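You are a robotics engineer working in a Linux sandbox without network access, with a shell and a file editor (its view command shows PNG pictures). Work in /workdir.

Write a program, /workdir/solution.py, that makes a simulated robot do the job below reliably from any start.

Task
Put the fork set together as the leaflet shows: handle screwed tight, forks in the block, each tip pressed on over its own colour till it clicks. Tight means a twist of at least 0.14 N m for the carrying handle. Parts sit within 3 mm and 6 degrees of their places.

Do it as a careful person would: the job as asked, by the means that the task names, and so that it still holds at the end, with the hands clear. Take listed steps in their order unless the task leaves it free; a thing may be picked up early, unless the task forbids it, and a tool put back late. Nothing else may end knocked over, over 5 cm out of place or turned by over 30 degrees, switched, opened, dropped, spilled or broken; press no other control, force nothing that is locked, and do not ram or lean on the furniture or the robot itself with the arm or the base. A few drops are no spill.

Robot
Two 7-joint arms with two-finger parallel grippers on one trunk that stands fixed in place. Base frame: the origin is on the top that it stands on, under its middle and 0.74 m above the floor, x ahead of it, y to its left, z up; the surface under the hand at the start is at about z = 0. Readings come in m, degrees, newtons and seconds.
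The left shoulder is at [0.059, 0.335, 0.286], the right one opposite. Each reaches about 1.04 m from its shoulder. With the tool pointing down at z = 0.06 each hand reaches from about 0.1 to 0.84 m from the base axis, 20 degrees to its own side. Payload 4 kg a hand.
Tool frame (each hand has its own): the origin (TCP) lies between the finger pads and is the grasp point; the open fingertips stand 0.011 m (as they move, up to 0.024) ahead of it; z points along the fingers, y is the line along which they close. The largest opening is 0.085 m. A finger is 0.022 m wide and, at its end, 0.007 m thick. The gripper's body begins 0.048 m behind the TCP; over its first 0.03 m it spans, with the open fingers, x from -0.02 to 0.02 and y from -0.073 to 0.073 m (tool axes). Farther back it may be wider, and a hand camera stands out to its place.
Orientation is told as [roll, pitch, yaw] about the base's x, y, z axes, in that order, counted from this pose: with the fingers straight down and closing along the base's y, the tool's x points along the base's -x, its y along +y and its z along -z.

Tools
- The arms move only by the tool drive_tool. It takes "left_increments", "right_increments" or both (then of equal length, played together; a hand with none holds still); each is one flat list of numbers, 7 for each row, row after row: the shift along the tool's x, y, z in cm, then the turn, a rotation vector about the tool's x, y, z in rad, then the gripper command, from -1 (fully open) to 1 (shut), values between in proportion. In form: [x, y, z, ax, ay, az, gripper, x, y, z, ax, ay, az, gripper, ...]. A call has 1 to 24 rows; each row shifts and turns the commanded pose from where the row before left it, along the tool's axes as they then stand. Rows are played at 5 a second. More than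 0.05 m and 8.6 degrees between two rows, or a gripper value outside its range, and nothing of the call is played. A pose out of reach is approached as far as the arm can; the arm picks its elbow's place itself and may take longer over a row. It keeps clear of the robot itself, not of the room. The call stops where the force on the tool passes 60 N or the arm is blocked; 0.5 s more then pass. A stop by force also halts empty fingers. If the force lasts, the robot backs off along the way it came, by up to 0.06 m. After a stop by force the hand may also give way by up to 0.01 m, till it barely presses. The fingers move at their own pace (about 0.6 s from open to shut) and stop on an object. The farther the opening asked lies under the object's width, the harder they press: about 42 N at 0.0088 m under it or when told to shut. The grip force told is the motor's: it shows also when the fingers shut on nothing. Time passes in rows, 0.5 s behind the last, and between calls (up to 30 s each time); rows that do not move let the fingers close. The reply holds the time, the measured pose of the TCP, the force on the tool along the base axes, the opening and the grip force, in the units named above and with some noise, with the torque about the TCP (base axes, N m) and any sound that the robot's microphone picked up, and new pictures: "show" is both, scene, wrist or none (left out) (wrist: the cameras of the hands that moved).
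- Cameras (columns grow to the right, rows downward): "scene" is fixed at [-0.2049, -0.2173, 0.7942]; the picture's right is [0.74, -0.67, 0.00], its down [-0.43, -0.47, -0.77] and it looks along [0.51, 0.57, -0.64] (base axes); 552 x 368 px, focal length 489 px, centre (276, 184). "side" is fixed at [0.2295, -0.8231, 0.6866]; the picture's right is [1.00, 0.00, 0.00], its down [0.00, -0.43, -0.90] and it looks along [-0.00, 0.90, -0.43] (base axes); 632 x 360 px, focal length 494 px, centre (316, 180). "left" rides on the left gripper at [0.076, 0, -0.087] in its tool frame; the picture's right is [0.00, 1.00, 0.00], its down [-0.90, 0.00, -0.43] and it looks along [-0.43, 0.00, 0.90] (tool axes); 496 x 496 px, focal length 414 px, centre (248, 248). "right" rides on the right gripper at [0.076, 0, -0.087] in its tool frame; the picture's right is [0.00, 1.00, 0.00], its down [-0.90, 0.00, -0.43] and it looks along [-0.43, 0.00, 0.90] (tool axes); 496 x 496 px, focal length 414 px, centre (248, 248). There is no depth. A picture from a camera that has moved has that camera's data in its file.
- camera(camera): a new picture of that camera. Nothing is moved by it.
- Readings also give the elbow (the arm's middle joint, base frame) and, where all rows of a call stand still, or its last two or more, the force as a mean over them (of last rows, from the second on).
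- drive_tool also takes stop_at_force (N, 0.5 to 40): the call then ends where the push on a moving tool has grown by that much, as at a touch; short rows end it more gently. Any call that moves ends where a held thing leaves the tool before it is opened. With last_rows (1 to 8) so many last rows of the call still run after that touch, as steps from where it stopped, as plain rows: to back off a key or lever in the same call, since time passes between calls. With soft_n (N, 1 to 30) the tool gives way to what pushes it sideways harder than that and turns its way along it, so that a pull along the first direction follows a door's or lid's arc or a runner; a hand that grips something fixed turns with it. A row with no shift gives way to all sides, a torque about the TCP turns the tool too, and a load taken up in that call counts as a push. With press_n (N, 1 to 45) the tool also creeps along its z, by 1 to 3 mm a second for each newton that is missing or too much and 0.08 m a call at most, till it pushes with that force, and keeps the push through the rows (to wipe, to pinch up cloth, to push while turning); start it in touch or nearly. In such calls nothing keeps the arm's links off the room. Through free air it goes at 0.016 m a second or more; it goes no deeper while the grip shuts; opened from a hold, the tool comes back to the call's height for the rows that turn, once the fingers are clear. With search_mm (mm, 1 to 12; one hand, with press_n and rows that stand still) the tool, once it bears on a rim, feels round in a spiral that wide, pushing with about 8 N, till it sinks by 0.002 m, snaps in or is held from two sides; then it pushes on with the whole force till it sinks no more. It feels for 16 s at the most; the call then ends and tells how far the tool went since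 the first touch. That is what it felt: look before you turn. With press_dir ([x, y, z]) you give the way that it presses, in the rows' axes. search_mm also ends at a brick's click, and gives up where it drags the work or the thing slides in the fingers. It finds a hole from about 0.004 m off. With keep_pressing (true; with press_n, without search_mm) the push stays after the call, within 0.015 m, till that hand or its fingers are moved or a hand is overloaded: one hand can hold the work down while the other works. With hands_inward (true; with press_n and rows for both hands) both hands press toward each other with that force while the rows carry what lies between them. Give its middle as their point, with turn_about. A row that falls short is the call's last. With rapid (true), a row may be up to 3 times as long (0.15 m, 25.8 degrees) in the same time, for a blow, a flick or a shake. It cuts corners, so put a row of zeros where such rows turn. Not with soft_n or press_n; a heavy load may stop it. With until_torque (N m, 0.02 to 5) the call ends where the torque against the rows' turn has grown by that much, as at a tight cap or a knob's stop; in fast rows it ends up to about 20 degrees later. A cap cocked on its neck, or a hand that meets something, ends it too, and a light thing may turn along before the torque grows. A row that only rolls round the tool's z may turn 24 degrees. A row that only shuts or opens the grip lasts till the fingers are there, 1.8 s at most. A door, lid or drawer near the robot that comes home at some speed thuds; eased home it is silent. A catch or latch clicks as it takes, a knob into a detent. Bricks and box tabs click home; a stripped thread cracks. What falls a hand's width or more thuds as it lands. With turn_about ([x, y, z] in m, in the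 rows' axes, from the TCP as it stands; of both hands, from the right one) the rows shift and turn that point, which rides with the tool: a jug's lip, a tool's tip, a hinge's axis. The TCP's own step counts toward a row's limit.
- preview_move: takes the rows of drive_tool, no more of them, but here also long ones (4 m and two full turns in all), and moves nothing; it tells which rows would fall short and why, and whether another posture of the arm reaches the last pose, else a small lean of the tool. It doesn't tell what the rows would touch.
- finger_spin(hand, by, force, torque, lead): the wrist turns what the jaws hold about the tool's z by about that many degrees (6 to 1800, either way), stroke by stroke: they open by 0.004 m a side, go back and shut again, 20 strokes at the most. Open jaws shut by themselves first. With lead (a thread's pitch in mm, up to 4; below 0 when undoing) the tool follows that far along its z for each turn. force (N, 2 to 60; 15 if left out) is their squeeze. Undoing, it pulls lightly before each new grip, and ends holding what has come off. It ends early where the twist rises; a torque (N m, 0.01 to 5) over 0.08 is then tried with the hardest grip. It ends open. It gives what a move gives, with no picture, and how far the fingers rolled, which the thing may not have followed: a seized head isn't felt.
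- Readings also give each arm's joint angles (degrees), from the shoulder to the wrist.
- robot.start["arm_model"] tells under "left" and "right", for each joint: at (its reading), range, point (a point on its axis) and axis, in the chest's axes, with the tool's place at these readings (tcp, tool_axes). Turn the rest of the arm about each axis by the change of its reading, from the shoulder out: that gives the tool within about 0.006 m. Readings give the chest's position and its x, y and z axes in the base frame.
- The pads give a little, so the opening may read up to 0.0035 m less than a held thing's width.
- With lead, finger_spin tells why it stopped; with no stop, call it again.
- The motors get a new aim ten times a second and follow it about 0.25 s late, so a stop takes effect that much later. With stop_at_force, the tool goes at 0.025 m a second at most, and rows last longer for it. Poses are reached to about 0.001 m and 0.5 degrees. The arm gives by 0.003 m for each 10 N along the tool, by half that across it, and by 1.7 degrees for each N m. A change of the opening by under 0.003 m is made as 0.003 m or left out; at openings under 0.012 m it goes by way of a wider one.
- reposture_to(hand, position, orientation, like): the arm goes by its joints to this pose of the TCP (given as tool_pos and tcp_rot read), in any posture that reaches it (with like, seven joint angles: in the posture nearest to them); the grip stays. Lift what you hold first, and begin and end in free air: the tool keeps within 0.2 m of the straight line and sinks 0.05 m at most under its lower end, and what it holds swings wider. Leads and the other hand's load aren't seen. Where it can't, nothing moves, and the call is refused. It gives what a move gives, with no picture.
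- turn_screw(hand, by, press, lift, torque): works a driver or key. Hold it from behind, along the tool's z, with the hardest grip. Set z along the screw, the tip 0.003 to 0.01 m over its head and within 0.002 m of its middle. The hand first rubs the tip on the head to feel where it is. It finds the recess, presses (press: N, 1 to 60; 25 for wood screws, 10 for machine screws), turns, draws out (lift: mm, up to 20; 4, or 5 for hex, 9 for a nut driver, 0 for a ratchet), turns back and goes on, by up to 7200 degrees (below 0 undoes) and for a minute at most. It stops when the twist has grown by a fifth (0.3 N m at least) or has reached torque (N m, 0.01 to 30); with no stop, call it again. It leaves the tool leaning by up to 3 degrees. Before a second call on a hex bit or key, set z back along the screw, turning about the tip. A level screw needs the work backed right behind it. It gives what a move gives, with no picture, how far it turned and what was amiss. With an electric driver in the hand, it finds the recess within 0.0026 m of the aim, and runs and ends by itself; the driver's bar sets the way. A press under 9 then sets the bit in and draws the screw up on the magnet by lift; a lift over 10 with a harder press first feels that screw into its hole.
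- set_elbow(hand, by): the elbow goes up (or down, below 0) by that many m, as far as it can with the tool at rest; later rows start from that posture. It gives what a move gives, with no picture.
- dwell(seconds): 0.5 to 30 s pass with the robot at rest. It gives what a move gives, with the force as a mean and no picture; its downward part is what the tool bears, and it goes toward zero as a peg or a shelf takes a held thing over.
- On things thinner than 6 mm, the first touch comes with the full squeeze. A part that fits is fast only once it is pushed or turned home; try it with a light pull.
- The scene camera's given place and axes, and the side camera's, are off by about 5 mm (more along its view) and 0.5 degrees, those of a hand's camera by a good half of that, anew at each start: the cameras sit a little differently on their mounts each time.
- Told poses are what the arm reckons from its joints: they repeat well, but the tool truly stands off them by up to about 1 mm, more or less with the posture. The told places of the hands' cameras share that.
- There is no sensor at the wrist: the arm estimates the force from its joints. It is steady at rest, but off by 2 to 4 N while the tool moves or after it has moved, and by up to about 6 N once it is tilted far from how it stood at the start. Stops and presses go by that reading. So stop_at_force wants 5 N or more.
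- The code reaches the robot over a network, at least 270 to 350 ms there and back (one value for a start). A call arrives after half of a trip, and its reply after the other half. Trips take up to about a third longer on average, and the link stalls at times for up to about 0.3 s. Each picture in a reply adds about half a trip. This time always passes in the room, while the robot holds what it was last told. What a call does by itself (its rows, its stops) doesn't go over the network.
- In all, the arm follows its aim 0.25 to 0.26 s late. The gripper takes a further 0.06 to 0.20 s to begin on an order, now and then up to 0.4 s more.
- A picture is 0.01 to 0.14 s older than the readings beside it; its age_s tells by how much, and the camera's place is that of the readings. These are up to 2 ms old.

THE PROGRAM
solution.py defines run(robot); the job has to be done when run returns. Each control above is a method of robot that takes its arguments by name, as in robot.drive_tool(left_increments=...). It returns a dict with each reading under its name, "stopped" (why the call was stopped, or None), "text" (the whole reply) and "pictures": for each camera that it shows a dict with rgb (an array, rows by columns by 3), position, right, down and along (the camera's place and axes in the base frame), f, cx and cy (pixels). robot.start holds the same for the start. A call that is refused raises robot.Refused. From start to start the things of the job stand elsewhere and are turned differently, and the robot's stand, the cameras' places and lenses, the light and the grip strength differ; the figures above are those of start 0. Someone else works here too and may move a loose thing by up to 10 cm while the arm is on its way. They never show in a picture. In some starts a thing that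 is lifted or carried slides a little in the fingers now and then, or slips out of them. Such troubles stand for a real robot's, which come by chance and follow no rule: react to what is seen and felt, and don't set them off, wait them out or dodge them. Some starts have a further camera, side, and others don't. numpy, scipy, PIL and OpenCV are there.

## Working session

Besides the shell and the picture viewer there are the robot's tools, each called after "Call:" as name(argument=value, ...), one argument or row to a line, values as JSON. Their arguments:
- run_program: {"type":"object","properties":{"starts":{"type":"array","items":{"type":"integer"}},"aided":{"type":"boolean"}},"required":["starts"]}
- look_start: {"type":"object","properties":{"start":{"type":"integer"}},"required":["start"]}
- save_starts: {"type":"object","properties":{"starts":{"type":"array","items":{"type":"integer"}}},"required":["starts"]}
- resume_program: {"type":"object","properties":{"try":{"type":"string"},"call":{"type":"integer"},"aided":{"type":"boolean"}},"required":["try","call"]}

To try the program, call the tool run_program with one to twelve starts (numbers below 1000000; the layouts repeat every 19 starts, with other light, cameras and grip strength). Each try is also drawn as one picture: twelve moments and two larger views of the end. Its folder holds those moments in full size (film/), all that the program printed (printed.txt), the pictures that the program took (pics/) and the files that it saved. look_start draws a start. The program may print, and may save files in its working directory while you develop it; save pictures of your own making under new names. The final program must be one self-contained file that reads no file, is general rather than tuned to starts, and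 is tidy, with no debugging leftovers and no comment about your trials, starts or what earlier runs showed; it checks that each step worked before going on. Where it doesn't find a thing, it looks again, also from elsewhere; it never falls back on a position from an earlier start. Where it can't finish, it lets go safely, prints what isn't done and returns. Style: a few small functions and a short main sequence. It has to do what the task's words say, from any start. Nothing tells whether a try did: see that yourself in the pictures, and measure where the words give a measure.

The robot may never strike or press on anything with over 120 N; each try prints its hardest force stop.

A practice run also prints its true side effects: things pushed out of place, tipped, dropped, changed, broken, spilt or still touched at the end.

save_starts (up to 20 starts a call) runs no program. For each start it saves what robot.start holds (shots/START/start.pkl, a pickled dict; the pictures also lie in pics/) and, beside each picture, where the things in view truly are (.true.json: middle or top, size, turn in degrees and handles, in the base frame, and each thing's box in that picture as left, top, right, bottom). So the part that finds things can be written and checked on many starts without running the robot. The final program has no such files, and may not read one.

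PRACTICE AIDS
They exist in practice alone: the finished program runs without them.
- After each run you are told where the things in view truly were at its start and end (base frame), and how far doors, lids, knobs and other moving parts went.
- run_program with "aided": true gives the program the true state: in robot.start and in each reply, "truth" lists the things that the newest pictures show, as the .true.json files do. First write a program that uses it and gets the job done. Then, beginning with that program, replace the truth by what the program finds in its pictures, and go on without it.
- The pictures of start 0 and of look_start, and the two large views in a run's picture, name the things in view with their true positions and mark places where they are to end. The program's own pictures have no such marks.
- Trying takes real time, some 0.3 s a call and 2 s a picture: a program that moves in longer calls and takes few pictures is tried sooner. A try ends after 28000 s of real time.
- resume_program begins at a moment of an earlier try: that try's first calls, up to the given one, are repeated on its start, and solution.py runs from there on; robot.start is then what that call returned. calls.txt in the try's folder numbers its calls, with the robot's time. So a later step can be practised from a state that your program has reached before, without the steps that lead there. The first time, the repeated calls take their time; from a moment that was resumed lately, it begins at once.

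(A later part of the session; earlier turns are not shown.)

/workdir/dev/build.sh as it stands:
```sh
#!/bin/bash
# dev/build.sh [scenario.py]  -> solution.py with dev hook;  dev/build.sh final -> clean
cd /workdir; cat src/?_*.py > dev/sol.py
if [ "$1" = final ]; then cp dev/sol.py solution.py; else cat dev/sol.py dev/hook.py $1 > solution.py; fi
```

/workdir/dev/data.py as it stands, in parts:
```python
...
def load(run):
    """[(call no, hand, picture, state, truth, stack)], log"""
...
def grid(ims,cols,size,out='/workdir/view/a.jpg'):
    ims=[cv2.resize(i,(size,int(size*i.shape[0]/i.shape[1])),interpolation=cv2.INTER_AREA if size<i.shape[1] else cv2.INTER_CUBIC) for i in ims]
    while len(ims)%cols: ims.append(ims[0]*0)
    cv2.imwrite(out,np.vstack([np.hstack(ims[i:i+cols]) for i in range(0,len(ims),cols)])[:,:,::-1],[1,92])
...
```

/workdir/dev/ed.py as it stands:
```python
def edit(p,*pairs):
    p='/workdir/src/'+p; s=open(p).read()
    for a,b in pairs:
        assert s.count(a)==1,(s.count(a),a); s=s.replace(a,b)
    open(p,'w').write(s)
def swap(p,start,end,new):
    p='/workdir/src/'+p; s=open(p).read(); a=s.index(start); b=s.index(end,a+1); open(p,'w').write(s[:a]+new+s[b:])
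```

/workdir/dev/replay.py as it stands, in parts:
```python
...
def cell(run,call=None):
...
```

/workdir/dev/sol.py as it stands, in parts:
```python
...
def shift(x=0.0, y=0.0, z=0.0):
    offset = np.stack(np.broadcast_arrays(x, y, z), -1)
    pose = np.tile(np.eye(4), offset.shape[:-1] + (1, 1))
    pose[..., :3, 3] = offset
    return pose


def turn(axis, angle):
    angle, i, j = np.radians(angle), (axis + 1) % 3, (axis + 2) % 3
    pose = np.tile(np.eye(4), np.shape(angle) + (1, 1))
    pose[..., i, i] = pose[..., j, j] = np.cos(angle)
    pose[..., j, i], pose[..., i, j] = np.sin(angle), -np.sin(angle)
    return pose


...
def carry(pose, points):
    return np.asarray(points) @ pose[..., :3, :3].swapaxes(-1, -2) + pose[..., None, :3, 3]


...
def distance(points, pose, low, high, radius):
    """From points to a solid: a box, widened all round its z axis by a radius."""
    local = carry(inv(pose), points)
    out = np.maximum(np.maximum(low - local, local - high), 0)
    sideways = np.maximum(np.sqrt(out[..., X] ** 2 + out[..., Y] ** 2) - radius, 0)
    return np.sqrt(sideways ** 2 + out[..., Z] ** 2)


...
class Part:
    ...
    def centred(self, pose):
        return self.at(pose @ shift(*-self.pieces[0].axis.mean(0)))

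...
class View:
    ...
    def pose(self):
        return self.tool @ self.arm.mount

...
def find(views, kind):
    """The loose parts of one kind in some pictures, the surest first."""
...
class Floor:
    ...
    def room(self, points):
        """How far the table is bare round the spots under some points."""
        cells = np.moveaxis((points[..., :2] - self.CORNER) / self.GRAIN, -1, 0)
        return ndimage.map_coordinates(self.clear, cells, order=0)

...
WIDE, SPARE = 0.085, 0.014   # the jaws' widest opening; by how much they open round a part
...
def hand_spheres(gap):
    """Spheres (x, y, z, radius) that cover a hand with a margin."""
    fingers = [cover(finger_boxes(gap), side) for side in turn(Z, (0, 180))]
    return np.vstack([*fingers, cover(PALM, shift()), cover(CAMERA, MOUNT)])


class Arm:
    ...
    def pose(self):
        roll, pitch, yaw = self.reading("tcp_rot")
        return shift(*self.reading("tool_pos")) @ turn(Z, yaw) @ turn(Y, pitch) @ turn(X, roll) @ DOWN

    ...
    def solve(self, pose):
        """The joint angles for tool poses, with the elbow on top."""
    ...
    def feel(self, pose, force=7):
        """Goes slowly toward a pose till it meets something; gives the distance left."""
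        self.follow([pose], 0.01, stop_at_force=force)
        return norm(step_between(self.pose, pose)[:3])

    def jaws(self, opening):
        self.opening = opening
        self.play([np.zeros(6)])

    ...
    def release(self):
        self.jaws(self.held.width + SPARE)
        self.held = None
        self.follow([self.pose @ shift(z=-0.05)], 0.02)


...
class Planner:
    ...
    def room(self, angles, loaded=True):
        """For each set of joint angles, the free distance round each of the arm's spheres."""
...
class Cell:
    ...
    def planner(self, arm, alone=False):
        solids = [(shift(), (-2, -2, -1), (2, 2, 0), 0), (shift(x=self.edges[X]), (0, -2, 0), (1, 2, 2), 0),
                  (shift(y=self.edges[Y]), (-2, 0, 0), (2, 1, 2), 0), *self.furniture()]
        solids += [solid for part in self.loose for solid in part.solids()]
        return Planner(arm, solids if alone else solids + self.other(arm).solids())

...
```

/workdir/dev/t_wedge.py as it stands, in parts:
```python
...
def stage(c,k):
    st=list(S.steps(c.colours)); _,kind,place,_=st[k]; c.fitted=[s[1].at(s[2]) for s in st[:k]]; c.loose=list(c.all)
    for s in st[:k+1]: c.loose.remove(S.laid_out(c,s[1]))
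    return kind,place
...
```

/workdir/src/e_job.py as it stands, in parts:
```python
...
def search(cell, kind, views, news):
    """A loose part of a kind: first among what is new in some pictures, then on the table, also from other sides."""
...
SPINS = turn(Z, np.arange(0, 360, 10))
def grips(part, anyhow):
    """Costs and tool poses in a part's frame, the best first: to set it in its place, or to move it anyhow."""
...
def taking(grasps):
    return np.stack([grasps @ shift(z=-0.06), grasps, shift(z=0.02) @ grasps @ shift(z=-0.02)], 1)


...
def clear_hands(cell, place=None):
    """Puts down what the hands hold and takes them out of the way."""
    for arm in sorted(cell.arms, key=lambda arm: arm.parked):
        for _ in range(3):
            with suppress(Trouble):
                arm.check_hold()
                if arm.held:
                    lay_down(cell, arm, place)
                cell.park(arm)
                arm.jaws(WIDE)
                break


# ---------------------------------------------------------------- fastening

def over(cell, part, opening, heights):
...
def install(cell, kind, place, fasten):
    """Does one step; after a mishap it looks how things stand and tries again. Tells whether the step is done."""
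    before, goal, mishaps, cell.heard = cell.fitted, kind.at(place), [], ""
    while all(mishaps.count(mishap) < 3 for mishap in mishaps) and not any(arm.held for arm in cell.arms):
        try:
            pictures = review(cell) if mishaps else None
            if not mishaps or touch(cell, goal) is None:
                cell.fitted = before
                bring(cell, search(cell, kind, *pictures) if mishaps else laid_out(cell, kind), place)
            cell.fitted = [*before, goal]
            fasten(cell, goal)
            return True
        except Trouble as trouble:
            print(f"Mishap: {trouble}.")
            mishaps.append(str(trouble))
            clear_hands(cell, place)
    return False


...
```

Call:
run_program(
  starts=[171,175,178,183,185,189],
  aided=true,
)

```text
start 171: the program ran to its end; ended at 2066 s after 890 calls; force stops 0; side effects: none; picture: runs/025_start171/film.png
truly, at the start (base frame, m): dipping fork middle [0.343, 0.723, 0.03], turned -90.0 degrees; dipping fork middle [0.343, 0.682, 0.03], turned -90.0 degrees; dipping fork middle [0.343, 0.641, 0.03], turned -90.0 degrees; dipping fork middle [0.343, 0.6, 0.03], turned -90.0 degrees; dipping fork middle [0.343, 0.559, 0.03], turned -90.0 degrees; dipping fork middle [0.343, 0.518, 0.03], turned -90.0 degrees; carrying handle middle [0.35, 0.051, 0.016], turned 113.0 degrees; red fork tip middle [0.454, 0.293, 0.009], turned 132.0 degrees; yellow fork tip middle [0.137, 0.236, 0.009], turned 27.0 degrees; green fork tip middle [0.233, 0.328, 0.009], turned 78.0 degrees; blue fork tip middle [0.268, 0.453, 0.009], turned -146.0 degrees; white fork tip middle [0.245, 0.371, 0.009], turned -101.0 degrees; purple fork tip middle [0.269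, 0.072, 0.009], turned -126.0 degrees; leaflet middle [0.585, 0.57, 0.133], turned -90.0 degrees; notched rest middle [0.362, 0.621, 0.016], turned -90.0 degrees; fork block middle [0.35, 0.285, 0.081], turned -90.0 degrees
truly, at the end (base frame, m): dipping fork middle [0.343, 0.723, 0.03], turned -90.0 degrees; dipping fork middle [0.343, 0.682, 0.03], turned -90.0 degrees; dipping fork middle [0.343, 0.641, 0.03], turned -90.0 degrees; dipping fork middle [0.343, 0.6, 0.03], turned -90.0 degrees; dipping fork middle [0.356, 0.23, 0.133], turned -16.0 degrees; dipping fork middle [0.357, 0.34, 0.133], turned -158.0 degrees; carrying handle middle [0.356, 0.285, 0.205], turned -84.0 degrees; red fork tip middle [0.454, 0.293, 0.009], turned 132.0 degrees; yellow fork tip middle [0.137, 0.236, 0.009], turned 27.0 degrees; green fork tip middle [0.357, 0.34, 0.244], turned -95.0 degrees; blue fork tip middle [0.356, 0.23, 0.245], turned -68.0 degrees; white fork tip middle [0.233, 0.364, 0.009], turned -63.0 degrees; purple fork tip middle [0.269, 0.072, 0.009], turned -126.0 degrees; yellow infuser basket middle [0.328, -0.595, 0.028], turned -90.0 degrees; green infuser basket middle [0.236, -0.595, 0.028], turned -90.0 degrees; red infuser basket middle [0.42, -0.595, 0.028], turned -90.0 degrees

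start 175: the program ran to its end; ended at 3055 s after 1335 calls; force stops 1, the hardest at 60 N; side effects: none; picture: runs/025_start175/film.png
truly, at the start (base frame, m): dipping fork middle [0.339, 0.463, 0.03], turned -83.0 degrees; dipping fork middle [0.344, 0.422, 0.03], turned -83.0 degrees; dipping fork middle [0.349, 0.381, 0.03], turned -83.0 degrees; dipping fork middle [0.354, 0.341, 0.03], turned -83.0 degrees; dipping fork middle [0.358, 0.3, 0.03], turned -83.0 degrees; dipping fork middle [0.363, 0.259, 0.03], turned -83.0 degrees; carrying handle middle [0.218, -0.001, 0.016], turned 162.0 degrees; red fork tip middle [0.251, -0.189, 0.009], turned -161.0 degrees; yellow fork tip middle [0.222, -0.132, 0.009], turned 2.0 degrees; green fork tip middle [0.449, -0.166, 0.009], turned -165.0 degrees; blue fork tip middle [0.317, 0.075, 0.009], turned 160.0 degrees; white fork tip middle [0.289, 0.195, 0.009], turned -31.0 degrees; purple fork tip middle [0.303, 0.016, 0.009], turned 99.0 degrees; fork block middle [0.4, 0.035, 0.081], turned -90.0 degrees; leaflet middle [0.61, 0.265, 0.133], turned -85.0 degrees; notched rest middle [0.371, 0.363, 0.016], turned -83.0 degrees
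truly, at the end (base frame, m): dipping fork middle [0.342, 0.457, 0.03], turned -83.0 degrees; dipping fork middle [0.347, 0.416, 0.03], turned -83.0 degrees; dipping fork middle [0.352, 0.375, 0.03], turned -83.0 degrees; dipping fork middle [0.356, 0.335, 0.03], turned -83.0 degrees; dipping fork middle [0.406, -0.02, 0.133], turned -77.0 degrees; dipping fork middle [0.406, 0.09, 0.133], turned 141.0 degrees; carrying handle middle [0.406, 0.035, 0.205], turned 137.0 degrees; red fork tip middle [0.251, -0.189, 0.009], turned -161.0 degrees; yellow fork tip middle [0.222, -0.132, 0.009], turned 2.0 degrees; green fork tip middle [0.406, 0.09, 0.244], turned 133.0 degrees; blue fork tip middle [0.307, -0.181, 0.009], turned 90.0 degrees; white fork tip middle [0.289, 0.195, 0.009], turned -31.0 degrees; purple fork tip middle [0.303, 0.016, 0.009], turned 99.0 degrees; notched rest middle [0.373, 0.357, 0.016], turned -83.0 degrees; lemongrass chunk middle [0.301, -0.428, 0.019], turned -80.0 degrees; marble holder middle [0.361, -0.64, 0.015], turned -90.0 degrees

start 178: the program ran to its end; ended at 3654 s after 1790 calls; force stops 0; side effects: none; picture: runs/025_start178/film.png
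truly, at the start (base frame, m): dipping fork middle [0.297, 0.782, 0.03], turned -104.0 degrees; dipping fork middle [0.287, 0.742, 0.03], turned -104.0 degrees; dipping fork middle [0.277, 0.702, 0.03], turned -104.0 degrees; dipping fork middle [0.267, 0.663, 0.03], turned -104.0 degrees; dipping fork middle [0.258, 0.623, 0.03], turned -104.0 degrees; dipping fork middle [0.248, 0.583, 0.03], turned -104.0 degrees; carrying handle middle [0.286, 0.312, 0.016], turned 66.0 degrees; red fork tip middle [0.47, 0.1, 0.009], turned 155.0 degrees; yellow fork tip middle [0.259, 0.49, 0.009], turned -74.0 degrees; green fork tip middle [0.395, 0.081, 0.009], turned 14.0 degrees; blue fork tip middle [0.201, 0.206, 0.009], turned -63.0 degrees; white fork tip middle [0.143, 0.349, 0.009], turned 143.0 degrees; purple fork tip middle [0.21, 0.418, 0.009], turned -84.0 degrees; bouillon cube middle [0.481, -0.008, 0.02], turned -108.0 degrees; small shallot middle [0.421, -0.008, 0.02], turned -115.0 degrees; bouillon cube middle [0.481, -0.068, 0.02], turned -106.0 degrees
truly, at the end (base frame, m): dipping fork middle [0.297, 0.782, 0.03], turned -104.0 degrees; dipping fork middle [0.287, 0.742, 0.03], turned -104.0 degrees; dipping fork middle [0.277, 0.703, 0.03], turned -104.0 degrees; dipping fork middle [0.267, 0.663, 0.03], turned -104.0 degrees; dipping fork middle [0.406, 0.28, 0.133], turned -16.0 degrees; dipping fork middle [0.406, 0.39, 0.133], turned -151.0 degrees; carrying handle middle [0.361, 0.246, 0.122], turned -164.0 degrees; red fork tip middle [0.47, 0.1, 0.009], turned 155.0 degrees; yellow fork tip middle [0.259, 0.49, 0.009], turned -74.0 degrees; green fork tip middle [0.715, 0.357, 0.009], turned 118.0 degrees; blue fork tip middle [0.406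, 0.28, 0.244], turned 141.0 degrees; white fork tip middle [0.143, 0.349, 0.009], turned 143.0 degrees; purple fork tip middle [0.21, 0.418, 0.009], turned -84.0 degrees; green infuser basket middle [0.286, -0.545, 0.028], turned -90.0 degrees; yellow infuser basket middle [0.378, -0.545, 0.028], turned -90.0 degrees; notched rest middle [0.291, 0.678, 0.016], turned -104.0 degrees

start 183: the program ran to its end; ended at 3214 s after 1485 calls; force stops 0; side effects: none; picture: runs/025_start183/film.png
truly, at the start (base frame, m): dipping fork middle [0.261, 0.372, 0.03], turned -71.0 degrees; dipping fork middle [0.274, 0.333, 0.03], turned -71.0 degrees; dipping fork middle [0.287, 0.295, 0.03], turned -71.0 degrees; dipping fork middle [0.301, 0.256, 0.03], turned -71.0 degrees; dipping fork middle [0.314, 0.217, 0.03], turned -71.0 degrees; dipping fork middle [0.328, 0.178, 0.03], turned -71.0 degrees; carrying handle middle [0.269, -0.077, 0.016], turned -121.0 degrees; red fork tip middle [0.549, -0.244, 0.009], turned -17.0 degrees; yellow fork tip middle [0.529, -0.118, 0.009], turned -167.0 degrees; green fork tip middle [0.254, 0.057, 0.009], turned -167.0 degrees; blue fork tip middle [0.158, -0.159, 0.009], turned -149.0 degrees; white fork tip middle [0.199, 0.027, 0.009], turned 15.0 degrees; purple fork tip middle [0.219, -0.191, 0.009], turned -54.0 degrees; fork block middle [0.4, -0.065, 0.081], turned -90.0 degrees; notched rest middle [0.313, 0.282, 0.016], turned -71.0 degrees; leaflet middle [0.624, 0.149, 0.133], turned -92.0 degrees
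truly, at the end (base frame, m): dipping fork middle [0.261, 0.373, 0.03], turned -71.0 degrees; dipping fork middle [0.274, 0.334, 0.03], turned -71.0 degrees; dipping fork middle [0.288, 0.294, 0.03], turned -71.0 degrees; dipping fork middle [0.301, 0.256, 0.03], turned -71.0 degrees; dipping fork middle [0.406, -0.12, 0.133], turned -86.0 degrees; dipping fork middle [0.406, -0.01, 0.133], turned 160.0 degrees; carrying handle middle [0.406, -0.065, 0.205], turned 98.0 degrees; red fork tip middle [0.549, -0.244, 0.009], turned -17.0 degrees; yellow fork tip middle [0.529, -0.118, 0.009], turned -167.0 degrees; green fork tip middle [0.406, -0.01, 0.244], turned 94.0 degrees; blue fork tip middle [0.465, 0.007, 0.008], turned -91.0 degrees; white fork tip middle [0.199, 0.027, 0.009], turned 15.0 degrees; purple fork tip middle [0.197, -0.216, 0.009], turned 36.0 degrees; lemongrass chunk middle [0.301, -0.528, 0.019], turned -80.0 degrees; lime chunk middle [0.361, -0.528, 0.021], turned -82.0 degrees; mushroom cap middle [0.301, -0.468, 0.02], turned -78.0 degrees

start 185: the program ran to its end; ended at 2577 s after 1108 calls; force stops 0; side effects: none; picture: runs/025_start185/film.png
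truly, at the start (base frame, m): dipping fork middle [0.36, 0.668, 0.03], turned -91.0 degrees; dipping fork middle [0.359, 0.627, 0.03], turned -91.0 degrees; dipping fork middle [0.359, 0.586, 0.03], turned -91.0 degrees; dipping fork middle [0.358, 0.545, 0.03], turned -91.0 degrees; dipping fork middle [0.358, 0.504, 0.03], turned -91.0 degrees; dipping fork middle [0.357, 0.463, 0.03], turned -91.0 degrees; carrying handle middle [0.216, 0.133, 0.016], turned 92.0 degrees; red fork tip middle [0.254, 0.32, 0.009], turned 176.0 degrees; yellow fork tip middle [0.207, 0.28, 0.009], turned -120.0 degrees; green fork tip middle [0.271, 0.25, 0.009], turned -36.0 degrees; blue fork tip middle [0.228, 0.025, 0.009], turned 32.0 degrees; white fork tip middle [0.165, 0.419, 0.009], turned 159.0 degrees; purple fork tip middle [0.268, 0.062, 0.009], turned -75.0 degrees; bouillon cube middle [0.431, -0.108, 0.02], turned -108.0 degrees; fork block middle [0.35, 0.235, 0.081], turned -90.0 degrees; small shallot middle [0.371, -0.108, 0.02], turned -115.0 degrees
truly, at the end (base frame, m): dipping fork middle [0.36, 0.669, 0.03], turned -90.0 degrees; dipping fork middle [0.359, 0.628, 0.03], turned -90.0 degrees; dipping fork middle [0.359, 0.587, 0.03], turned -90.0 degrees; dipping fork middle [0.358, 0.546, 0.03], turned -90.0 degrees; dipping fork middle [0.356, 0.18, 0.133], turned -45.0 degrees; dipping fork middle [0.357, 0.29, 0.133], turned -156.0 degrees; carrying handle middle [0.356, 0.235, 0.205], turned 113.0 degrees; red fork tip middle [0.254, 0.32, 0.009], turned 176.0 degrees; yellow fork tip middle [0.207, 0.28, 0.009], turned -120.0 degrees; green fork tip middle [0.357, 0.29, 0.244], turned -154.0 degrees; blue fork tip middle [0.356, 0.18,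 0.244], turned 38.0 degrees; white fork tip middle [0.165, 0.419, 0.009], turned 159.0 degrees; purple fork tip middle [0.268, 0.062, 0.009], turned -75.0 degrees; yellow infuser basket middle [0.328, -0.645, 0.028], turned -90.0 degrees; green infuser basket middle [0.236, -0.645, 0.028], turned -90.0 degrees; marble holder middle [0.311, -0.44, 0.015], turned -90.0 degrees

start 189: the program ran to its end; ended at 3560 s after 1738 calls; force stops 0; side effects: fk tip green is still touched; picture: runs/025_start189/film.png
truly, at the start (base frame, m): dipping fork middle [0.278, 0.665, 0.03], turned -82.0 degrees; dipping fork middle [0.284, 0.625, 0.03], turned -82.0 degrees; dipping fork middle [0.29, 0.584, 0.03], turned -82.0 degrees; dipping fork middle [0.296, 0.544, 0.03], turned -82.0 degrees; dipping fork middle [0.302, 0.503, 0.03], turned -82.0 degrees; dipping fork middle [0.307, 0.463, 0.03], turned -82.0 degrees; carrying handle middle [0.158, 0.188, 0.016], turned -71.0 degrees; red fork tip middle [0.188, 0.011, 0.009], turned 92.0 degrees; yellow fork tip middle [0.035, 0.228, 0.009], turned 66.0 degrees; green fork tip middle [0.177, 0.346, 0.009], turned 144.0 degrees; blue fork tip middle [0.08, 0.157, 0.009], turned 12.0 degrees; white fork tip middle [0.126, 0.082, 0.009], turned -7.0 degrees; purple fork tip middle [0.168, 0.52, 0.009], turned -72.0 degrees; bouillon cube middle [0.381, -0.108, 0.02], turned -108.0 degrees; small shallot middle [0.321, -0.108, 0.02], turned -115.0 degrees; fork block middle [0.3, 0.235, 0.081], turned -90.0 degrees
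truly, at the end (base frame, m): dipping fork middle [0.278, 0.666, 0.03], turned -82.0 degrees; dipping fork middle [0.284, 0.625, 0.03], turned -82.0 degrees; dipping fork middle [0.29, 0.584, 0.03], turned -82.0 degrees; dipping fork middle [0.296, 0.544, 0.03], turned -82.0 degrees; dipping fork middle [0.306, 0.18, 0.133], turned -36.0 degrees; dipping fork middle [0.306, 0.29, 0.133], turned -169.0 degrees; carrying handle middle [0.339, 0.152, 0.122], turned 47.0 degrees; red fork tip middle [0.188, 0.011, 0.009], turned 92.0 degrees; yellow fork tip middle [0.035, 0.228, 0.009], turned 66.0 degrees; green fork tip middle [-0.103, 0.093, 0.042], turned -159.0 degrees; blue fork tip middle [0.043, 0.148, 0.009], turned 20.0 degrees; white fork tip middle [0.126, 0.082, 0.009], turned -7.0 degrees; purple fork tip middle [0.168, 0.52, 0.009], turned -72.0 degrees; spring onion chunk middle [0.201, -0.108, 0.02], turned -69.0 degrees; yellow infuser basket middle [0.278, -0.645, 0.028], turned -90.0 degrees; red infuser basket middle [0.37, -0.645, 0.028], turned -90.0 degrees
```

```bash
cd /workdir; python dev/odd.py 025 | grep -v "has left the hand" | sed -E 's/ t=[0-9.]+//; s/EXAMINE [a-z ]+\[[^]]*\] ->/EX/; s/Mishap: the//' | cut -c1-130
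```

```text
== 025_start171
[84] fetched handle right lean -80 roll 0 gap 0.0096
[86] DROPPED handle [[ 0.031 -0.055 0.046]]
[190] EX handle [0.492 0.271 0.016] tilt 90 err [-0.9 0.1 0. ] tilt 90
[199] fetched handle right lean 90 roll -10 gap 0.0096
STEP the handle True
[225] fetched fork left lean -70 roll -10 gap 0.0133
STEP the fork at the green dot True
[249] fetched fork left lean -70 roll -10 gap 0.0133
STEP the fork at the blue dot True
[274] fetched green tip right lean 22 roll 0 gap 0.0168
[276] DROPPED green tip [[ 0.031 -0.123 0.035]]
 [277] bring/jaws STOP None HEARD thud, thud
[373] EX green tip [0.625 0.097 0.008] tilt 90 err [ 0. 1.4 -0.9] tilt 93
[381] fetched green tip left lean 60 roll 0 gap 0.0168
[383] DROPPED green tip [[-0.043 -0.085 0.037]]
 [384] bring/jaws STOP None HEARD thud
[488] EX green tip [0.286 0.181 0.008] tilt 90 err [ 0.8 -0.3 0.4] tilt 90
[504] fetched green tip right lean 84 roll 0 gap 0.0164
 green tip has to be laid down and gripped anew.
 lay_down 0.2
[608] EX green tip [ 0.518 -0.005 0.008] tilt 90 err [-0. 0.1 -0.3] tilt 90
[617] fetched green tip left lean -75 roll 0 gap 0.0164
STEP the green tip True
[639] fetched blue tip left lean -22 roll 0 gap 0.0168
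[641] DROPPED blue tip [[0.03 0.116 0.041]]
 [642] bring/jaws STOP None HEARD thud
[742] EX blue tip [0.412 0.436 0.009] tilt 90 err [-0.5 0.6 -0.5] tilt 93
[751] fetched blue tip left lean 75 roll 0 gap 0.0168
[752] DROPPED blue tip [[-0.043 0.098 0.031]]
 [753] bring/jaws STOP None HEARD thud
[861] EX blue tip [0.189 0.373 0.008] tilt 90 err [-0.1 0.5 0.3] tilt 90
[873] fetched blue tip right lean -90 roll -10 gap 0.0172
STEP the blue tip True
cpu 149 MB 498 calls 891 pics 161
== 025_start175
[85] fetched handle left lean -90 roll 0 gap 0.0097
[87] DROPPED handle [[ 0.031 -0.052 0.037]]
[183] EX None
 [192] search/examine/close_ups/look/shoot/travel/follow STOP stopped in row 3 (left hand): the force on the tool passed its limit
 [193] DEVIATES search/examine/close_ups/look/shoot/travel/follow elbow 6 tcp 11.1 [ -32. 30. -0. 96. -30. 45. -102.] [ -32. 29. 0
 [194] DEVIATES search/examine/close_ups/look/shoot/travel/follow elbow 4 tcp 9.2 [ -32. 30. -0. 96. -30. 45. -102.] [ -32. 30. 0.
 [197] DEVIATES search/examine/close_ups/look/shoot/travel/follow elbow 13 tcp 21.3 [ -82. 30. 11. 97. 29. 51. -113.] [ -83. 32. 1
[201] EX None
[215] EX None
[227] EX None
[249] EX None
[265] EX None
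[324] EX handle [0.546 0.035 0.016] tilt 90 err [-0.4 1. 0. ] tilt 90
[336] fetched handle left lean 84 roll -20 gap 0.0097
 handle has to be laid down and gripped anew.
 lay_down 0.6
[440] EX handle [ 0.108 -0.138 0.016] tilt 90 err [ 1.1 -0.3 0. ] tilt 90
[451] fetched handle left lean -80 roll 0 gap 0.0097
STEP the handle True
[480] fetched fork left lean 70 roll 0 gap 0.0132
STEP the fork at the green dot True
[497] fetched fork left lean 70 roll 0 gap 0.0132
STEP the fork at the blue dot True
[519] fetched green tip left lean 0 roll 0 gap 0.0168
[520] DROPPED green tip [[ 0.031 -0.126 0.03 ]]
 [521] bring/jaws STOP None HEARD thud
[618] EX green tip [ 0.655 -0.185 0.008] tilt 90 err [-0.7 -0.3 -0.4] tilt 90
[629] fetched green tip right lean -90 roll 0 gap 0.0164
[631] DROPPED green tip [[-0.042 0.124 0.039]]
 [632] bring/jaws STOP None HEARD thud
[732] EX green tip [0.336 0.083 0.01 ] tilt 180 err [-0.2 0.6 0.5] tilt 180
[746] fetched green tip right lean 150 roll 0 gap 0.0168
 green tip has to be laid down and gripped anew.
 lay_down 2.3
[859] EX green tip [ 0.54 -0.181 0.008] tilt 90 err [-0.4 -0.3 -0.2] tilt 90
[868] fetched green tip left lean -75 roll 0 gap 0.0168
STEP the green tip True
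[892] fetched blue tip right lean -7 roll 0 gap 0.0168
[893] DROPPED blue tip [[0.032 0.133 0.044]]
 [894] bring/jaws STOP None HEARD thud
[991] EX blue tip [0.434 0.229 0.009] tilt 90 err [-1.8 -0.3 0.6] tilt 90
[994] hover blue tip [0.434 0.228 0.009] tilt 90 err [-2.2 -0.8 0.6] tilt 90 like 1.00 ag 0.66 moved 0.7
[999] fetched blue tip left lean -104 roll 0 gap 0.0164
 blue tip has to be laid down and gripped anew.
 lay_down -0.1
[1099] EX blue tip [ 0.285 -0.105 0.008] tilt 90 err [ 0.1 1.6 -0.2] tilt 90
[1106] fetched blue tip left lean 75 roll 0 gap 0.0164
[1108] DROPPED blue tip [[ 0.031 -0.091 0.034]]
 [1109] bring/jaws STOP None HEARD thud
[1209] EX blue tip [0.554 0.03 0.01 ] tilt 180 err [-0. 0.2 0.6] tilt 180
[1217] fetched blue tip left lean -165 roll 0 gap 0.0168
 blue tip has to be laid down and gripped anew.
 lay_down 0.9
[1317] EX blue tip [ 0.559 -0.009 0.009] tilt 180 err [-0.5 0.6 0.2] tilt 180
[1324] fetched blue tip left lean 180 roll 0 gap 0.0168
 blue tip has to be laid down and gripped anew.
 lay_down 0.5
STEP the blue tip False
cpu 201 MB 510 calls 1336 pics 266
== 025_start178
[88] fetched handle right lean 90 roll 0 gap 0.0095
[89] DROPPED handle [[-0.043 -0.117 0.034]]
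[191] EX None
[209] EX None
[223] EX None
[240] EX None
[254] EX None
[271] EX None
[368] EX None
[382] EX None
[401] EX None
Mishap: no loose handle is in sight.
[503] EX None
[517] EX None
[532] EX None
[549] EX None
[563] EX None
[578] EX None
[640] EX None
[696] EX None
[710] EX None
Mishap: no loose handle is in sight.
[813] EX None
[828] EX None
[846] EX None
[868] EX None
[884] EX None
[900] EX None
[962] EX None
[978] EX None
[992] EX None
[1043] EX None
[1059] EX None
[1074] EX None
Mishap: no loose handle is in sight.
STEP the handle False
[1084] fetched fork left lean -70 roll 0 gap 0.0133
STEP the fork at the green dot True
[1102] fetched fork left lean 60 roll 0 gap 0.0133
STEP the fork at the blue dot True
[1121] fetched green tip left lean 0 roll 0 gap 0.0163
[1122] DROPPED green tip [[ 0.031 -0.131 0.034]]
 [1123] bring/jaws STOP None HEARD thud
[1225] EX green tip [0.716 0.356 0.009] tilt 180 err [ 0.9 -1.2 0.1] tilt 180
 green tip can't be gripped where it lies.
[1327] EX green tip [0.716 0.356 0.009] tilt 180 err [ 0.9 -1.1 -0.1] tilt 180
 green tip can't be gripped where it lies.
[1424] EX green tip [0.716 0.356 0.009] tilt 180 err [ 0.9 -0.9 -0.1] tilt 180
 green tip can't be gripped where it lies.
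STEP the green tip False
[1441] fetched blue tip right lean 15 roll 0 gap 0.0167
[1443] DROPPED blue tip [[ 0.032 -0.073 0.045]]
 [1444] bring/jaws STOP None HEARD thud
[1541] EX blue tip [0.501 0.308 0.008] tilt 90 err [ 1.1 -1.3 -0.3] tilt 90
[1550] fetched blue tip left lean -90 roll 0 gap 0.0167
[1551] DROPPED blue tip [[ 0.03 -0.115 0.038]]
 [1552] bring/jaws STOP None HEARD thud
[1653] EX blue tip [0.47 0.323 0.008] tilt 90 err [ 0.5 -1.1 -0.1] tilt 90
[1660] fetched blue tip left lean 135 roll 0 gap 0.0171
 blue tip has to be laid down and gripped anew.
 lay_down 0.5
[1766] EX blue tip [0.587 0.206 0.008] tilt 90 err [ 0.4 -0.1 0.1] tilt 90
[1775] fetched blue tip left lean 60 roll 0 gap 0.0167
STEP the blue tip True
cpu 164 MB 521 calls 1791 pics 404
== 025_start183
[84] fetched handle left lean 70 roll 0 gap 0.0096
[85] DROPPED handle [[-0.042 0.083 0.042]]
[188] EX None
[200] EX None
[218] EX None
[238] EX None
[254] EX None
[269] EX None
[325] EX None
[343] EX None
[359] EX None
[416] EX None
[430] EX None
Mishap: no loose handle is in sight.
[532] EX None
[546] EX None
[560] EX None
[574] EX None
[597] EX None
[611] EX None
[667] EX None
[725] EX None
[741] EX None
Mishap: no loose handle is in sight.
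[838] EX handle [ 0.286 -0.039 0.016] tilt 90 err [0.9 1.2 0. ] tilt 90
[848] fetched handle left lean 70 roll 0 gap 0.0096
STEP the handle True
[871] hover fork [0.327 0.178 0.03 ] tilt 90 err [-1.4 0.1 0. ] tilt 90 like 0.27 ag 0.58 moved 0.9
[875] fetched fork left lean 60 roll 0 gap 0.0132
STEP the fork at the green dot True
[895] fetched fork left lean 70 roll 0 gap 0.0132
STEP the fork at the blue dot True
[918] fetched green tip right lean 0 roll 0 gap 0.0164
[919] DROPPED green tip [[-0.043 0.055 0.045]]
 [920] bring/jaws STOP None HEARD thud
[1025] EX green tip [ 0.309 -0.14 0.008] tilt 90 err [0.5 0.5 0.1] tilt 90
[1033] fetched green tip left lean -60 roll 0 gap 0.0164
[1034] DROPPED green tip [[-0.043 -0.089 0.038]]
 [1035] bring/jaws STOP None HEARD thud
[1137] EX green tip [ 0.11 -0.245 0.008] tilt 90 err [-1. 0. -0.2] tilt 90
[1150] fetched green tip left lean 75 roll 0 gap 0.0164
STEP the green tip True
[1169] fetched blue tip left lean 0 roll 0 gap 0.0168
[1171] DROPPED blue tip [[0.031 0.098 0.038]]
[1275] EX blue tip [0.463 0.008 0.008] tilt 90 err [-1.5 0.6 0.3] tilt 90
 blue tip can't be gripped where it lies.
[1377] EX blue tip [0.464 0.008 0.008] tilt 90 err [-0.7 0.7 0.2] tilt 90
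 blue tip can't be gripped where it lies.
[1478] EX blue tip [0.465 0.007 0.009] tilt 90 err [-0.5 0.1 0.5] tilt 90
 blue tip can't be gripped where it lies.
STEP the blue tip False
cpu 139 MB 515 calls 1486 pics 322
== 025_start185
[88] fetched handle right lean 80 roll 0 gap 0.0097
[89] DROPPED handle [[-0.042 -0.04 0.042]]
[192] EX handle [0.198 0.03 0.016] tilt 90 err [-0. -0.3 0. ] tilt 90
[208] fetched handle right lean -80 roll 10 gap 0.0097
STEP the handle True
[236] fetched fork left lean -70 roll -10 gap 0.0132
STEP the fork at the green dot True
[258] fetched fork left lean -80 roll -10 gap 0.0132
STEP the fork at the blue dot True
[284] fetched green tip right lean 22 roll 0 gap 0.0168
[286] DROPPED green tip [[-0.042 -0.09 0.045]]
 [287] bring/jaws STOP None HEARD thud
[391] EX green tip [0.131 0.181 0.008] tilt 90 err [-0.3 -0.9 0.2] tilt 90
[398] fetched green tip left lean -120 roll 0 gap 0.0168
 green tip has to be laid down and gripped anew.
 lay_down -0.1
[501] EX green tip [0.463 0.011 0.009] tilt 90 err [-0.9 -1.6 0.9] tilt 90
[509] fetched green tip left lean 60 roll 0 gap 0.0168
[511] DROPPED green tip [[0.03 0.148 0.049]]
 [512] bring/jaws STOP None HEARD thud
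[613] EX green tip [0.397 0.489 0.014] tilt 0 err [ 0.4 -0.1 -1.4] tilt 0
[620] fetched green tip left lean 0 roll 0 gap 0.0168
STEP the green tip True
[634] hover blue tip [0.228 0.014 0.009] tilt 0 err [-0.5 -0.9 0. ] tilt 0 like 1.00 ag 0.78 moved 10.4
 blue tip has moved.
[730] EX blue tip [0.228 0.014 0.009] tilt 0 err [-0.4 -0.7 -0.3] tilt 0
[737] fetched blue tip left lean -7 roll 0 gap 0.0168
[740] DROPPED blue tip [[-0.042 -0.131 0.033]]
[847] EX blue tip [0.289 0.107 0.009] tilt 90 err [ 0.5 -1.1 0.6] tilt 90
[861] fetched blue tip right lean 72 roll 0 gap 0.0164
 blue tip has to be laid down and gripped anew.
 lay_down 1.7
[967] EX blue tip [0.583 0.238 0.009] tilt 0 err [ 0.4 -0.9 0. ] tilt 0
[975] fetched blue tip left lean 0 roll 0 gap 0.0168
[978] DROPPED blue tip [[-0.042 -0.082 0.04 ]]
 [979] bring/jaws STOP None HEARD thud
[1079] EX blue tip [0.303 0.128 0.02 ] tilt 90 err [ 0.3 -1.6 0.3] tilt 90
[1094] fetched blue tip right lean 60 roll 20 gap 0.0172
STEP the blue tip True
cpu 215 MB 509 calls 1109 pics 207
== 025_start189
[88] fetched handle right lean -80 roll 0 gap 0.0096
[89] DROPPED handle [[ 0.031 -0.061 0.031]]
[180] NOWAY left shoot/travel/choose
[180] NOWAY left examine/close_ups/look/shoot/travel
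[180] EX None
[196] EX None
[211] EX None
[230] EX None
[248] EX None
[306] EX None
[320] EX None
[339] EX handle [0.349 0.45 0.004] tilt 90 err [ 9.9 298.1 -118. ] tilt 9
 handle can't be gripped where it lies.
[441] EX None
[455] EX None
[469] EX None
[487] EX None
Mishap: no loose handle is in sight.
[676] EX None
[691] EX None
[705] EX None
[705] NOWAY left shoot/travel/choose
[705] NOWAY left examine/close_ups/look/shoot/travel
[705] EX None
[722] EX None
[743] EX None
[808] EX None
[826] EX None
[842] EX None
[908] EX None
Mishap: no loose handle is in sight.
[1011] EX None
[1026] EX None
[1040] EX None
[1059] EX None
[1122] EX None
[1190] EX None
Mishap: no loose handle is in sight.
STEP the handle False
[1202] fetched fork left lean -80 roll -10 gap 0.0131
STEP the fork at the green dot True
[1223] fetched fork left lean -70 roll -10 gap 0.0131
STEP the fork at the blue dot True
[1253] fetched green tip right lean 15 roll 0 gap 0.0168
[1255] DROPPED green tip [[-0.043 -0.049 0.04 ]]
 [1256] bring/jaws STOP None HEARD thud
[1360] EX green tip [0.055 0.161 0.007] tilt 90 err [-0.3 -1.5 -0.7] tilt 90
Mishap: something is in the way of the fingers at the green tip.
[1474] EX green tip [0.055 0.162 0.008] tilt 90 err [-0. -0.8 -0.2] tilt 90
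[1488] fetched green tip right lean 90 roll 0 gap 0.0163
 green tip has to be laid down and gripped anew.
 lay_down -1.3
[1599] EX green tip [0.436 0.12 0.008] tilt 90 err [ 0.2 0.9 -0.4] tilt 90
[1611] fetched green tip right lean -75 roll 0 gap 0.0163
[1613] DROPPED green tip [[-0.043 -0.141 0.042]]
 [1614] bring/jaws STOP None HEARD thud
[1725] EX green tip [-0.088 0.093 0.01 ] tilt 180 err [-0. -0.2 0.5] tilt 180
[1736] fetched green tip left lean 132 roll 0 gap 0.0157
 green tip has to be laid down and gripped anew.
[1736] NOWAY left lay_down/travel/choose
[1736] NOWAY left clear_hands/lay_down/travel
[1736] NOWAY left lay_down/travel/choose
[1736] NOWAY left clear_hands/lay_down/travel
[1736] NOWAY left lay_down/travel/choose
[1736] NOWAY left clear_hands/lay_down/travel
STEP the green tip False
STEP the blue tip False
[1737] NOWAY left lay_down/travel/choose
[1737] NOWAY left clear_hands/lay_down/travel
[1737] NOWAY left lay_down/travel/choose
[1737] NOWAY left clear_hands/lay_down/travel
[1737] NOWAY left lay_down/travel/choose
[1737] NOWAY left clear_hands/lay_down/travel
cpu 389 MB 521 calls 1739 pics 374
```

```bash
cd /workdir; cat > dev/t_why.py <<'E'
import sys; sys.path[:0]=['/workdir/dev']
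from t_wedge import *
import collections
c,V,L=cell(sys.argv[1]); c.all=list(c.loose); del V; print('edges',c.edges,'block',c.block[:3,3])
for spec in sys.argv[2:]:
    k,x,y,z,yaw,tilt=map(float,spec.split(',')); kind,place=stage(c,int(k)); part=kind.centred(shift(x,y,z)@turn(Z,yaw)@turn(Y,tilt))
    G=np.concatenate([part.pose@S.SPINS@g for _,g in S.grips(part,True)]); G=G[(G[:,2,2]<-.4)&(np.abs(G[:,2,1])<.55)]
    pl=c.planner(c.arms[0],alone=True); H=S.hand_spheres(kind.width+S.SPARE); m=np.full(len(G),1.)
    for s in pl.solids:
        ok=m>-.003
        if S.distance([part.middle],*s)[0]<.25: m[ok]=np.minimum(m[ok],(S.distance(S.carry(G[ok],H[:,:3]),*s)-H[:,3]).min(1))
    print(spec,len(G),'hand ok',(m>0).sum(),np.sort(m)[::-1][:3]*1e3); G=G[m>0]
    for a in c.arms if len(G) else ():
        pl=c.planner(a,alone=True); pl.hand=H; T=S.taking(G); q=a.solve(T); sp=np.minimum(q-S.LOWEST,S.HIGHEST-q).min(1); ok=sp.min(1)>0
        print(a.name,'joints ok',ok.sum(),'violations',(sp<0).sum(0))
        if ok.any():
            R=np.array([pl.room(q[ok,k]) for k in range(3)])
            for i in np.argsort(-R.min((0,2)))[:3]: print('   z',G[ok][i][:3,2],q[ok][i,1].round(),R[:,i].min(1)*1e3,R[:,i].argmin(1))
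E
python dev/t_why.py 025_start183 10,.464,.008,.008,-91,90 10,.464,.008,.008,0,90 10,.464,.008,.008,180,90; python dev/t_why.py 025_start178 9,.716,.356,.009,0,180
python - <<'E'
import sys; sys.path[:0]=['/workdir/dev']
import data
D,L=data.load('025_start183'); ims=[d[2]['rgb'] for d in D if 'examine' in d[5] and 1230<d[0]<1276]
D,L=data.load('025_start178'); ims+=[d[2]['rgb'] for d in D if 'examine' in d[5] and 1190<d[0]<1226]
data.grid(ims,4,380)
E
```

```text
edges [0.731 0.435] block [ 0.406 -0.065  0.15 ]
10,.464,.008,.008,-91,90 7964 hand ok 0 [-0.719 -0.794 -0.87 ]
10,.464,.008,.008,0,90 7964 hand ok 3 [0.509 0.506 0.503]
left joints ok 3 violations [0 0 0 0 0 0 0]
   z [-0.5    0.    -0.866] [-30.  65.   0.  57. -14.  85. 155.] [ 4.874 -7.577 12.537] [234   8   8]
   z [-0.5    0.    -0.866] [-30.  65.   0.  56. -15.  85. 154.] [ 4.723 -7.725 12.446] [234   8   8]
   z [-0.5    0.    -0.866] [-31.  66.   0.  55. -15.  86. 154.] [ 4.572 -7.873 12.356] [234   8   8]
right joints ok 3 violations [0 0 0 0 0 0 0]
   z [-0.5    0.    -0.866] [  32.   66.    0.   53.   15.   87. -153.] [ 4.874 -7.577 12.537] [234   8   8]
   z [-0.5    0.    -0.866] [  31.   66.    0.   54.   15.   86. -153.] [ 4.723 -7.725 12.446] [234   8   8]
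   z [-0.5    0.    -0.866] [  31.   66.    0.   55.   15.   86. -154.] [ 4.572 -7.873 12.356] [234   8   8]
10,.464,.008,.008,180,90 7964 hand ok 3 [0.509 0.506 0.503]
left joints ok 3 violations [0 0 0 0 0 0 0]
   z [-0.5    0.    -0.866] [-30.  65.   0.  57. -14.  85. 155.] [ 4.874 -7.577 12.537] [234   8   8]
   z [-0.5    0.    -0.866] [-30.  65.   0.  56. -15.  85. 154.] [ 4.723 -7.725 12.446] [234   8   8]
   z [-0.5    0.    -0.866] [-31.  66.   0.  55. -15.  86. 154.] [ 4.572 -7.873 12.356] [234   8   8]
right joints ok 3 violations [0 0 0 0 0 0 0]
   z [-0.5    0.    -0.866] [  32.   66.    0.   53.   15.   87. -153.] [ 4.874 -7.577 12.537] [234   8   8]
   z [-0.5    0.    -0.866] [  31.   66.    0.   54.   15.   86. -153.] [ 4.723 -7.725 12.446] [234   8   8]
   z [-0.5    0.    -0.866] [  31.   66.    0.   55.   15.   86. -154.] [ 4.572 -7.873 12.356] [234   8   8]
edges [0.731 0.831] block [0.406 0.335 0.15 ]
9,.716,.356,.009,0,180 17172 hand ok 0 [-3.044 -3.044 -3.044]
```

View /workdir/view/a.jpg

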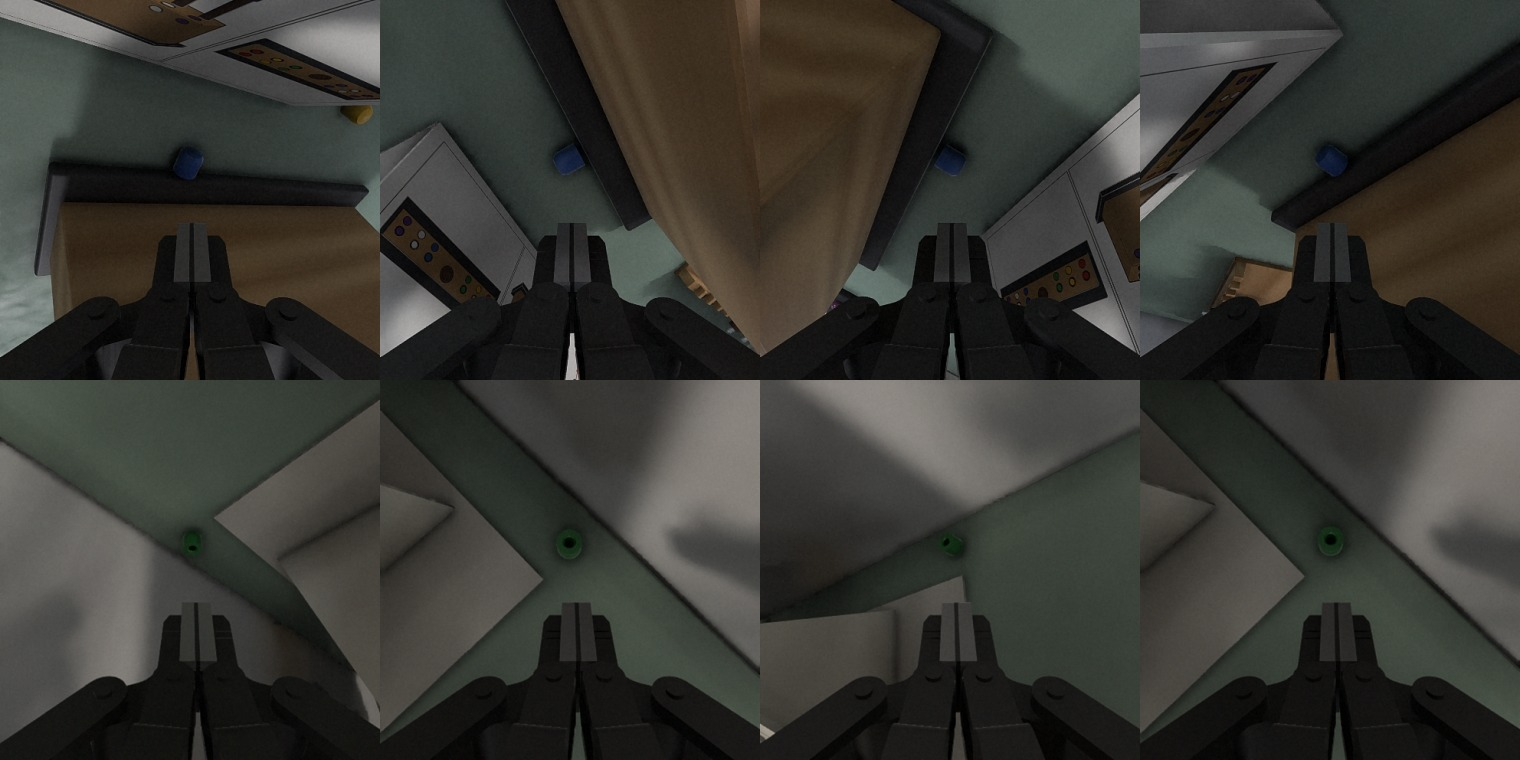

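```bash
cd /workdir; cat > dev/t_slips.py <<'E'
import glob,pickle,numpy as np,re,os
np.set_printoptions(precision=2,suppress=True)
for d in sorted(glob.glob('/workdir/runs/*')):
    if not os.path.exists(d+'/log.pkl'): continue
    L=pickle.load(open(d+'/log.pkl','rb'))
    for i,l in enumerate(L):
        s=l[3].get('stopped') or ''
        if 'left the tool' in s:
            h='left' if 'left hand' in s or l[2].get('hand')=='left' else 'right'; p=[x for x in L[:i] if 't' in x[3]][-1]
            txt=open(d+'/dbg.txt').read() if os.path.exists(d+'/dbg.txt') else ''
            after=re.search(r'-> ([a-z ]+\[[^]]*\] tilt \d+)',txt[txt.find(f'[{l[0]} t='):])
            print(d.split('/')[-1],l[0],l[4][-28:],np.array(p[3][h+'_tool_pos']),'->',np.array(l[3][h+'_tool_pos']),'dt %.1f'%(l[3]['t']-p[3]['t']),after and after.group(1))
E
python dev/t_slips.py
```

```text
012_start102 436 t_tip/set_down/travel/follow [0.16 0.34 0.06] -> [0.4  0.24 0.32] dt 5.2 None
012_start105 380 t_tip/set_down/travel/follow [ 0.34 -0.28  0.07] -> [ 0.42 -0.31  0.2 ] dt 2.8 None
012_start106 340 t_tip/set_down/travel/follow [ 0.13 -0.01  0.07] -> [0.35 0.02 0.22] dt 3.4 None
018_start2 82 tall/bring/pick_up/go/follow [0.47 0.17 0.03] -> [0.48 0.17 0.07] dt 1.3 handle [0.482 0.128 0.016] tilt 90
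021_start136 305 l/bring/insert/travel/follow [ 0.3  -0.28  0.07] -> [ 0.41 -0.28  0.26] dt 2.7 white tip [ 0.681 -0.089  0.009] tilt 90
024_start141 86 tall/bring/pick_up/go/follow [0.27 0.28 0.03] -> [0.27 0.28 0.07] dt 1.7 handle [0.259 0.271 0.016] tilt 90
024_start144 85 l/bring/insert/travel/follow [ 0.32 -0.01  0.07] -> [0.2  0.07 0.14] dt 2.5 handle [ 0.151 -0.009  0.016] tilt 90
024_start151 320 l/bring/insert/travel/follow [0.08 0.16 0.07] -> [0.26 0.27 0.32] dt 3.4 blue tip [0.259 0.246 0.02 ] tilt 90
```

```bash
cd /workdir; python - <<'E'
import sys; sys.path[:0]=['dev']
from ed import *
edit('e_job.py',('''                arm.jaws(WIDE)
                break
''','''                arm.jaws(WIDE)
                break
        if arm.held:   # with no way to bare table, it is lowered where it is
            arm.feel(shift(z=-arm.pose[Z, 3]) @ arm.pose)
            arm.release()
'''),('''    while all(mishaps.count(mishap) < 3 for mishap in mishaps) and not any(arm.held for arm in cell.arms):
''','''    while all(mishaps.count(mishap) < 4 for mishap in mishaps):
'''))
E
dev/build.sh; awk 'length>120{print FILENAME": "FNR": "$0}' src/*.py
```

```text
src/b_see.py: 101:         red, blue = np.moveaxis(tint - self.colour_cast(tint, ~in_sight & (light >= np.median(light[~in_sight]))), -1, 0)
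src/b_see.py: 197: LEVEL, LIFTED, FREE = (0.004, 0.004, 0, 0, 0, 0.05), (0.004, 0.004, 0.004, 0, 0, 0.3), (0.005, 0.005, 0.01, 0.1, 0.1, 0.1)
src/b_see.py: 235:         alone = view.shows(piece.colour, axis) * (1 - view.shows(piece.colour, np.stack([axis + side, axis - side])).mean(0))
src/b_see.py: 296:     return max([*level, aslant], key=lambda guess: np.mean([agreement(view, guess) for view in views]) + 0.04 * (guess in level))
src/b_see.py: 311:         ends = [hollowness(view, guess.pose @ DOWN) - max(hollowness(view, guess.pose @ shift(z=0.018)), 0) for view in views]
src/c_arm.py: 127:                                       orientation=list(map(float, turned)), like=(angles * self.signs).tolist())["stopped"]
src/c_arm.py: 134:             if not (all(map(self.reposture, group)) if by_joints else self.follow(list(group), 0.02 if self.held else 0.045)):
src/d_cell.py: 39:         """Takes an arm to the first pose of the best of some plans, by a higher way if it is stopped; gives that plan."""
```

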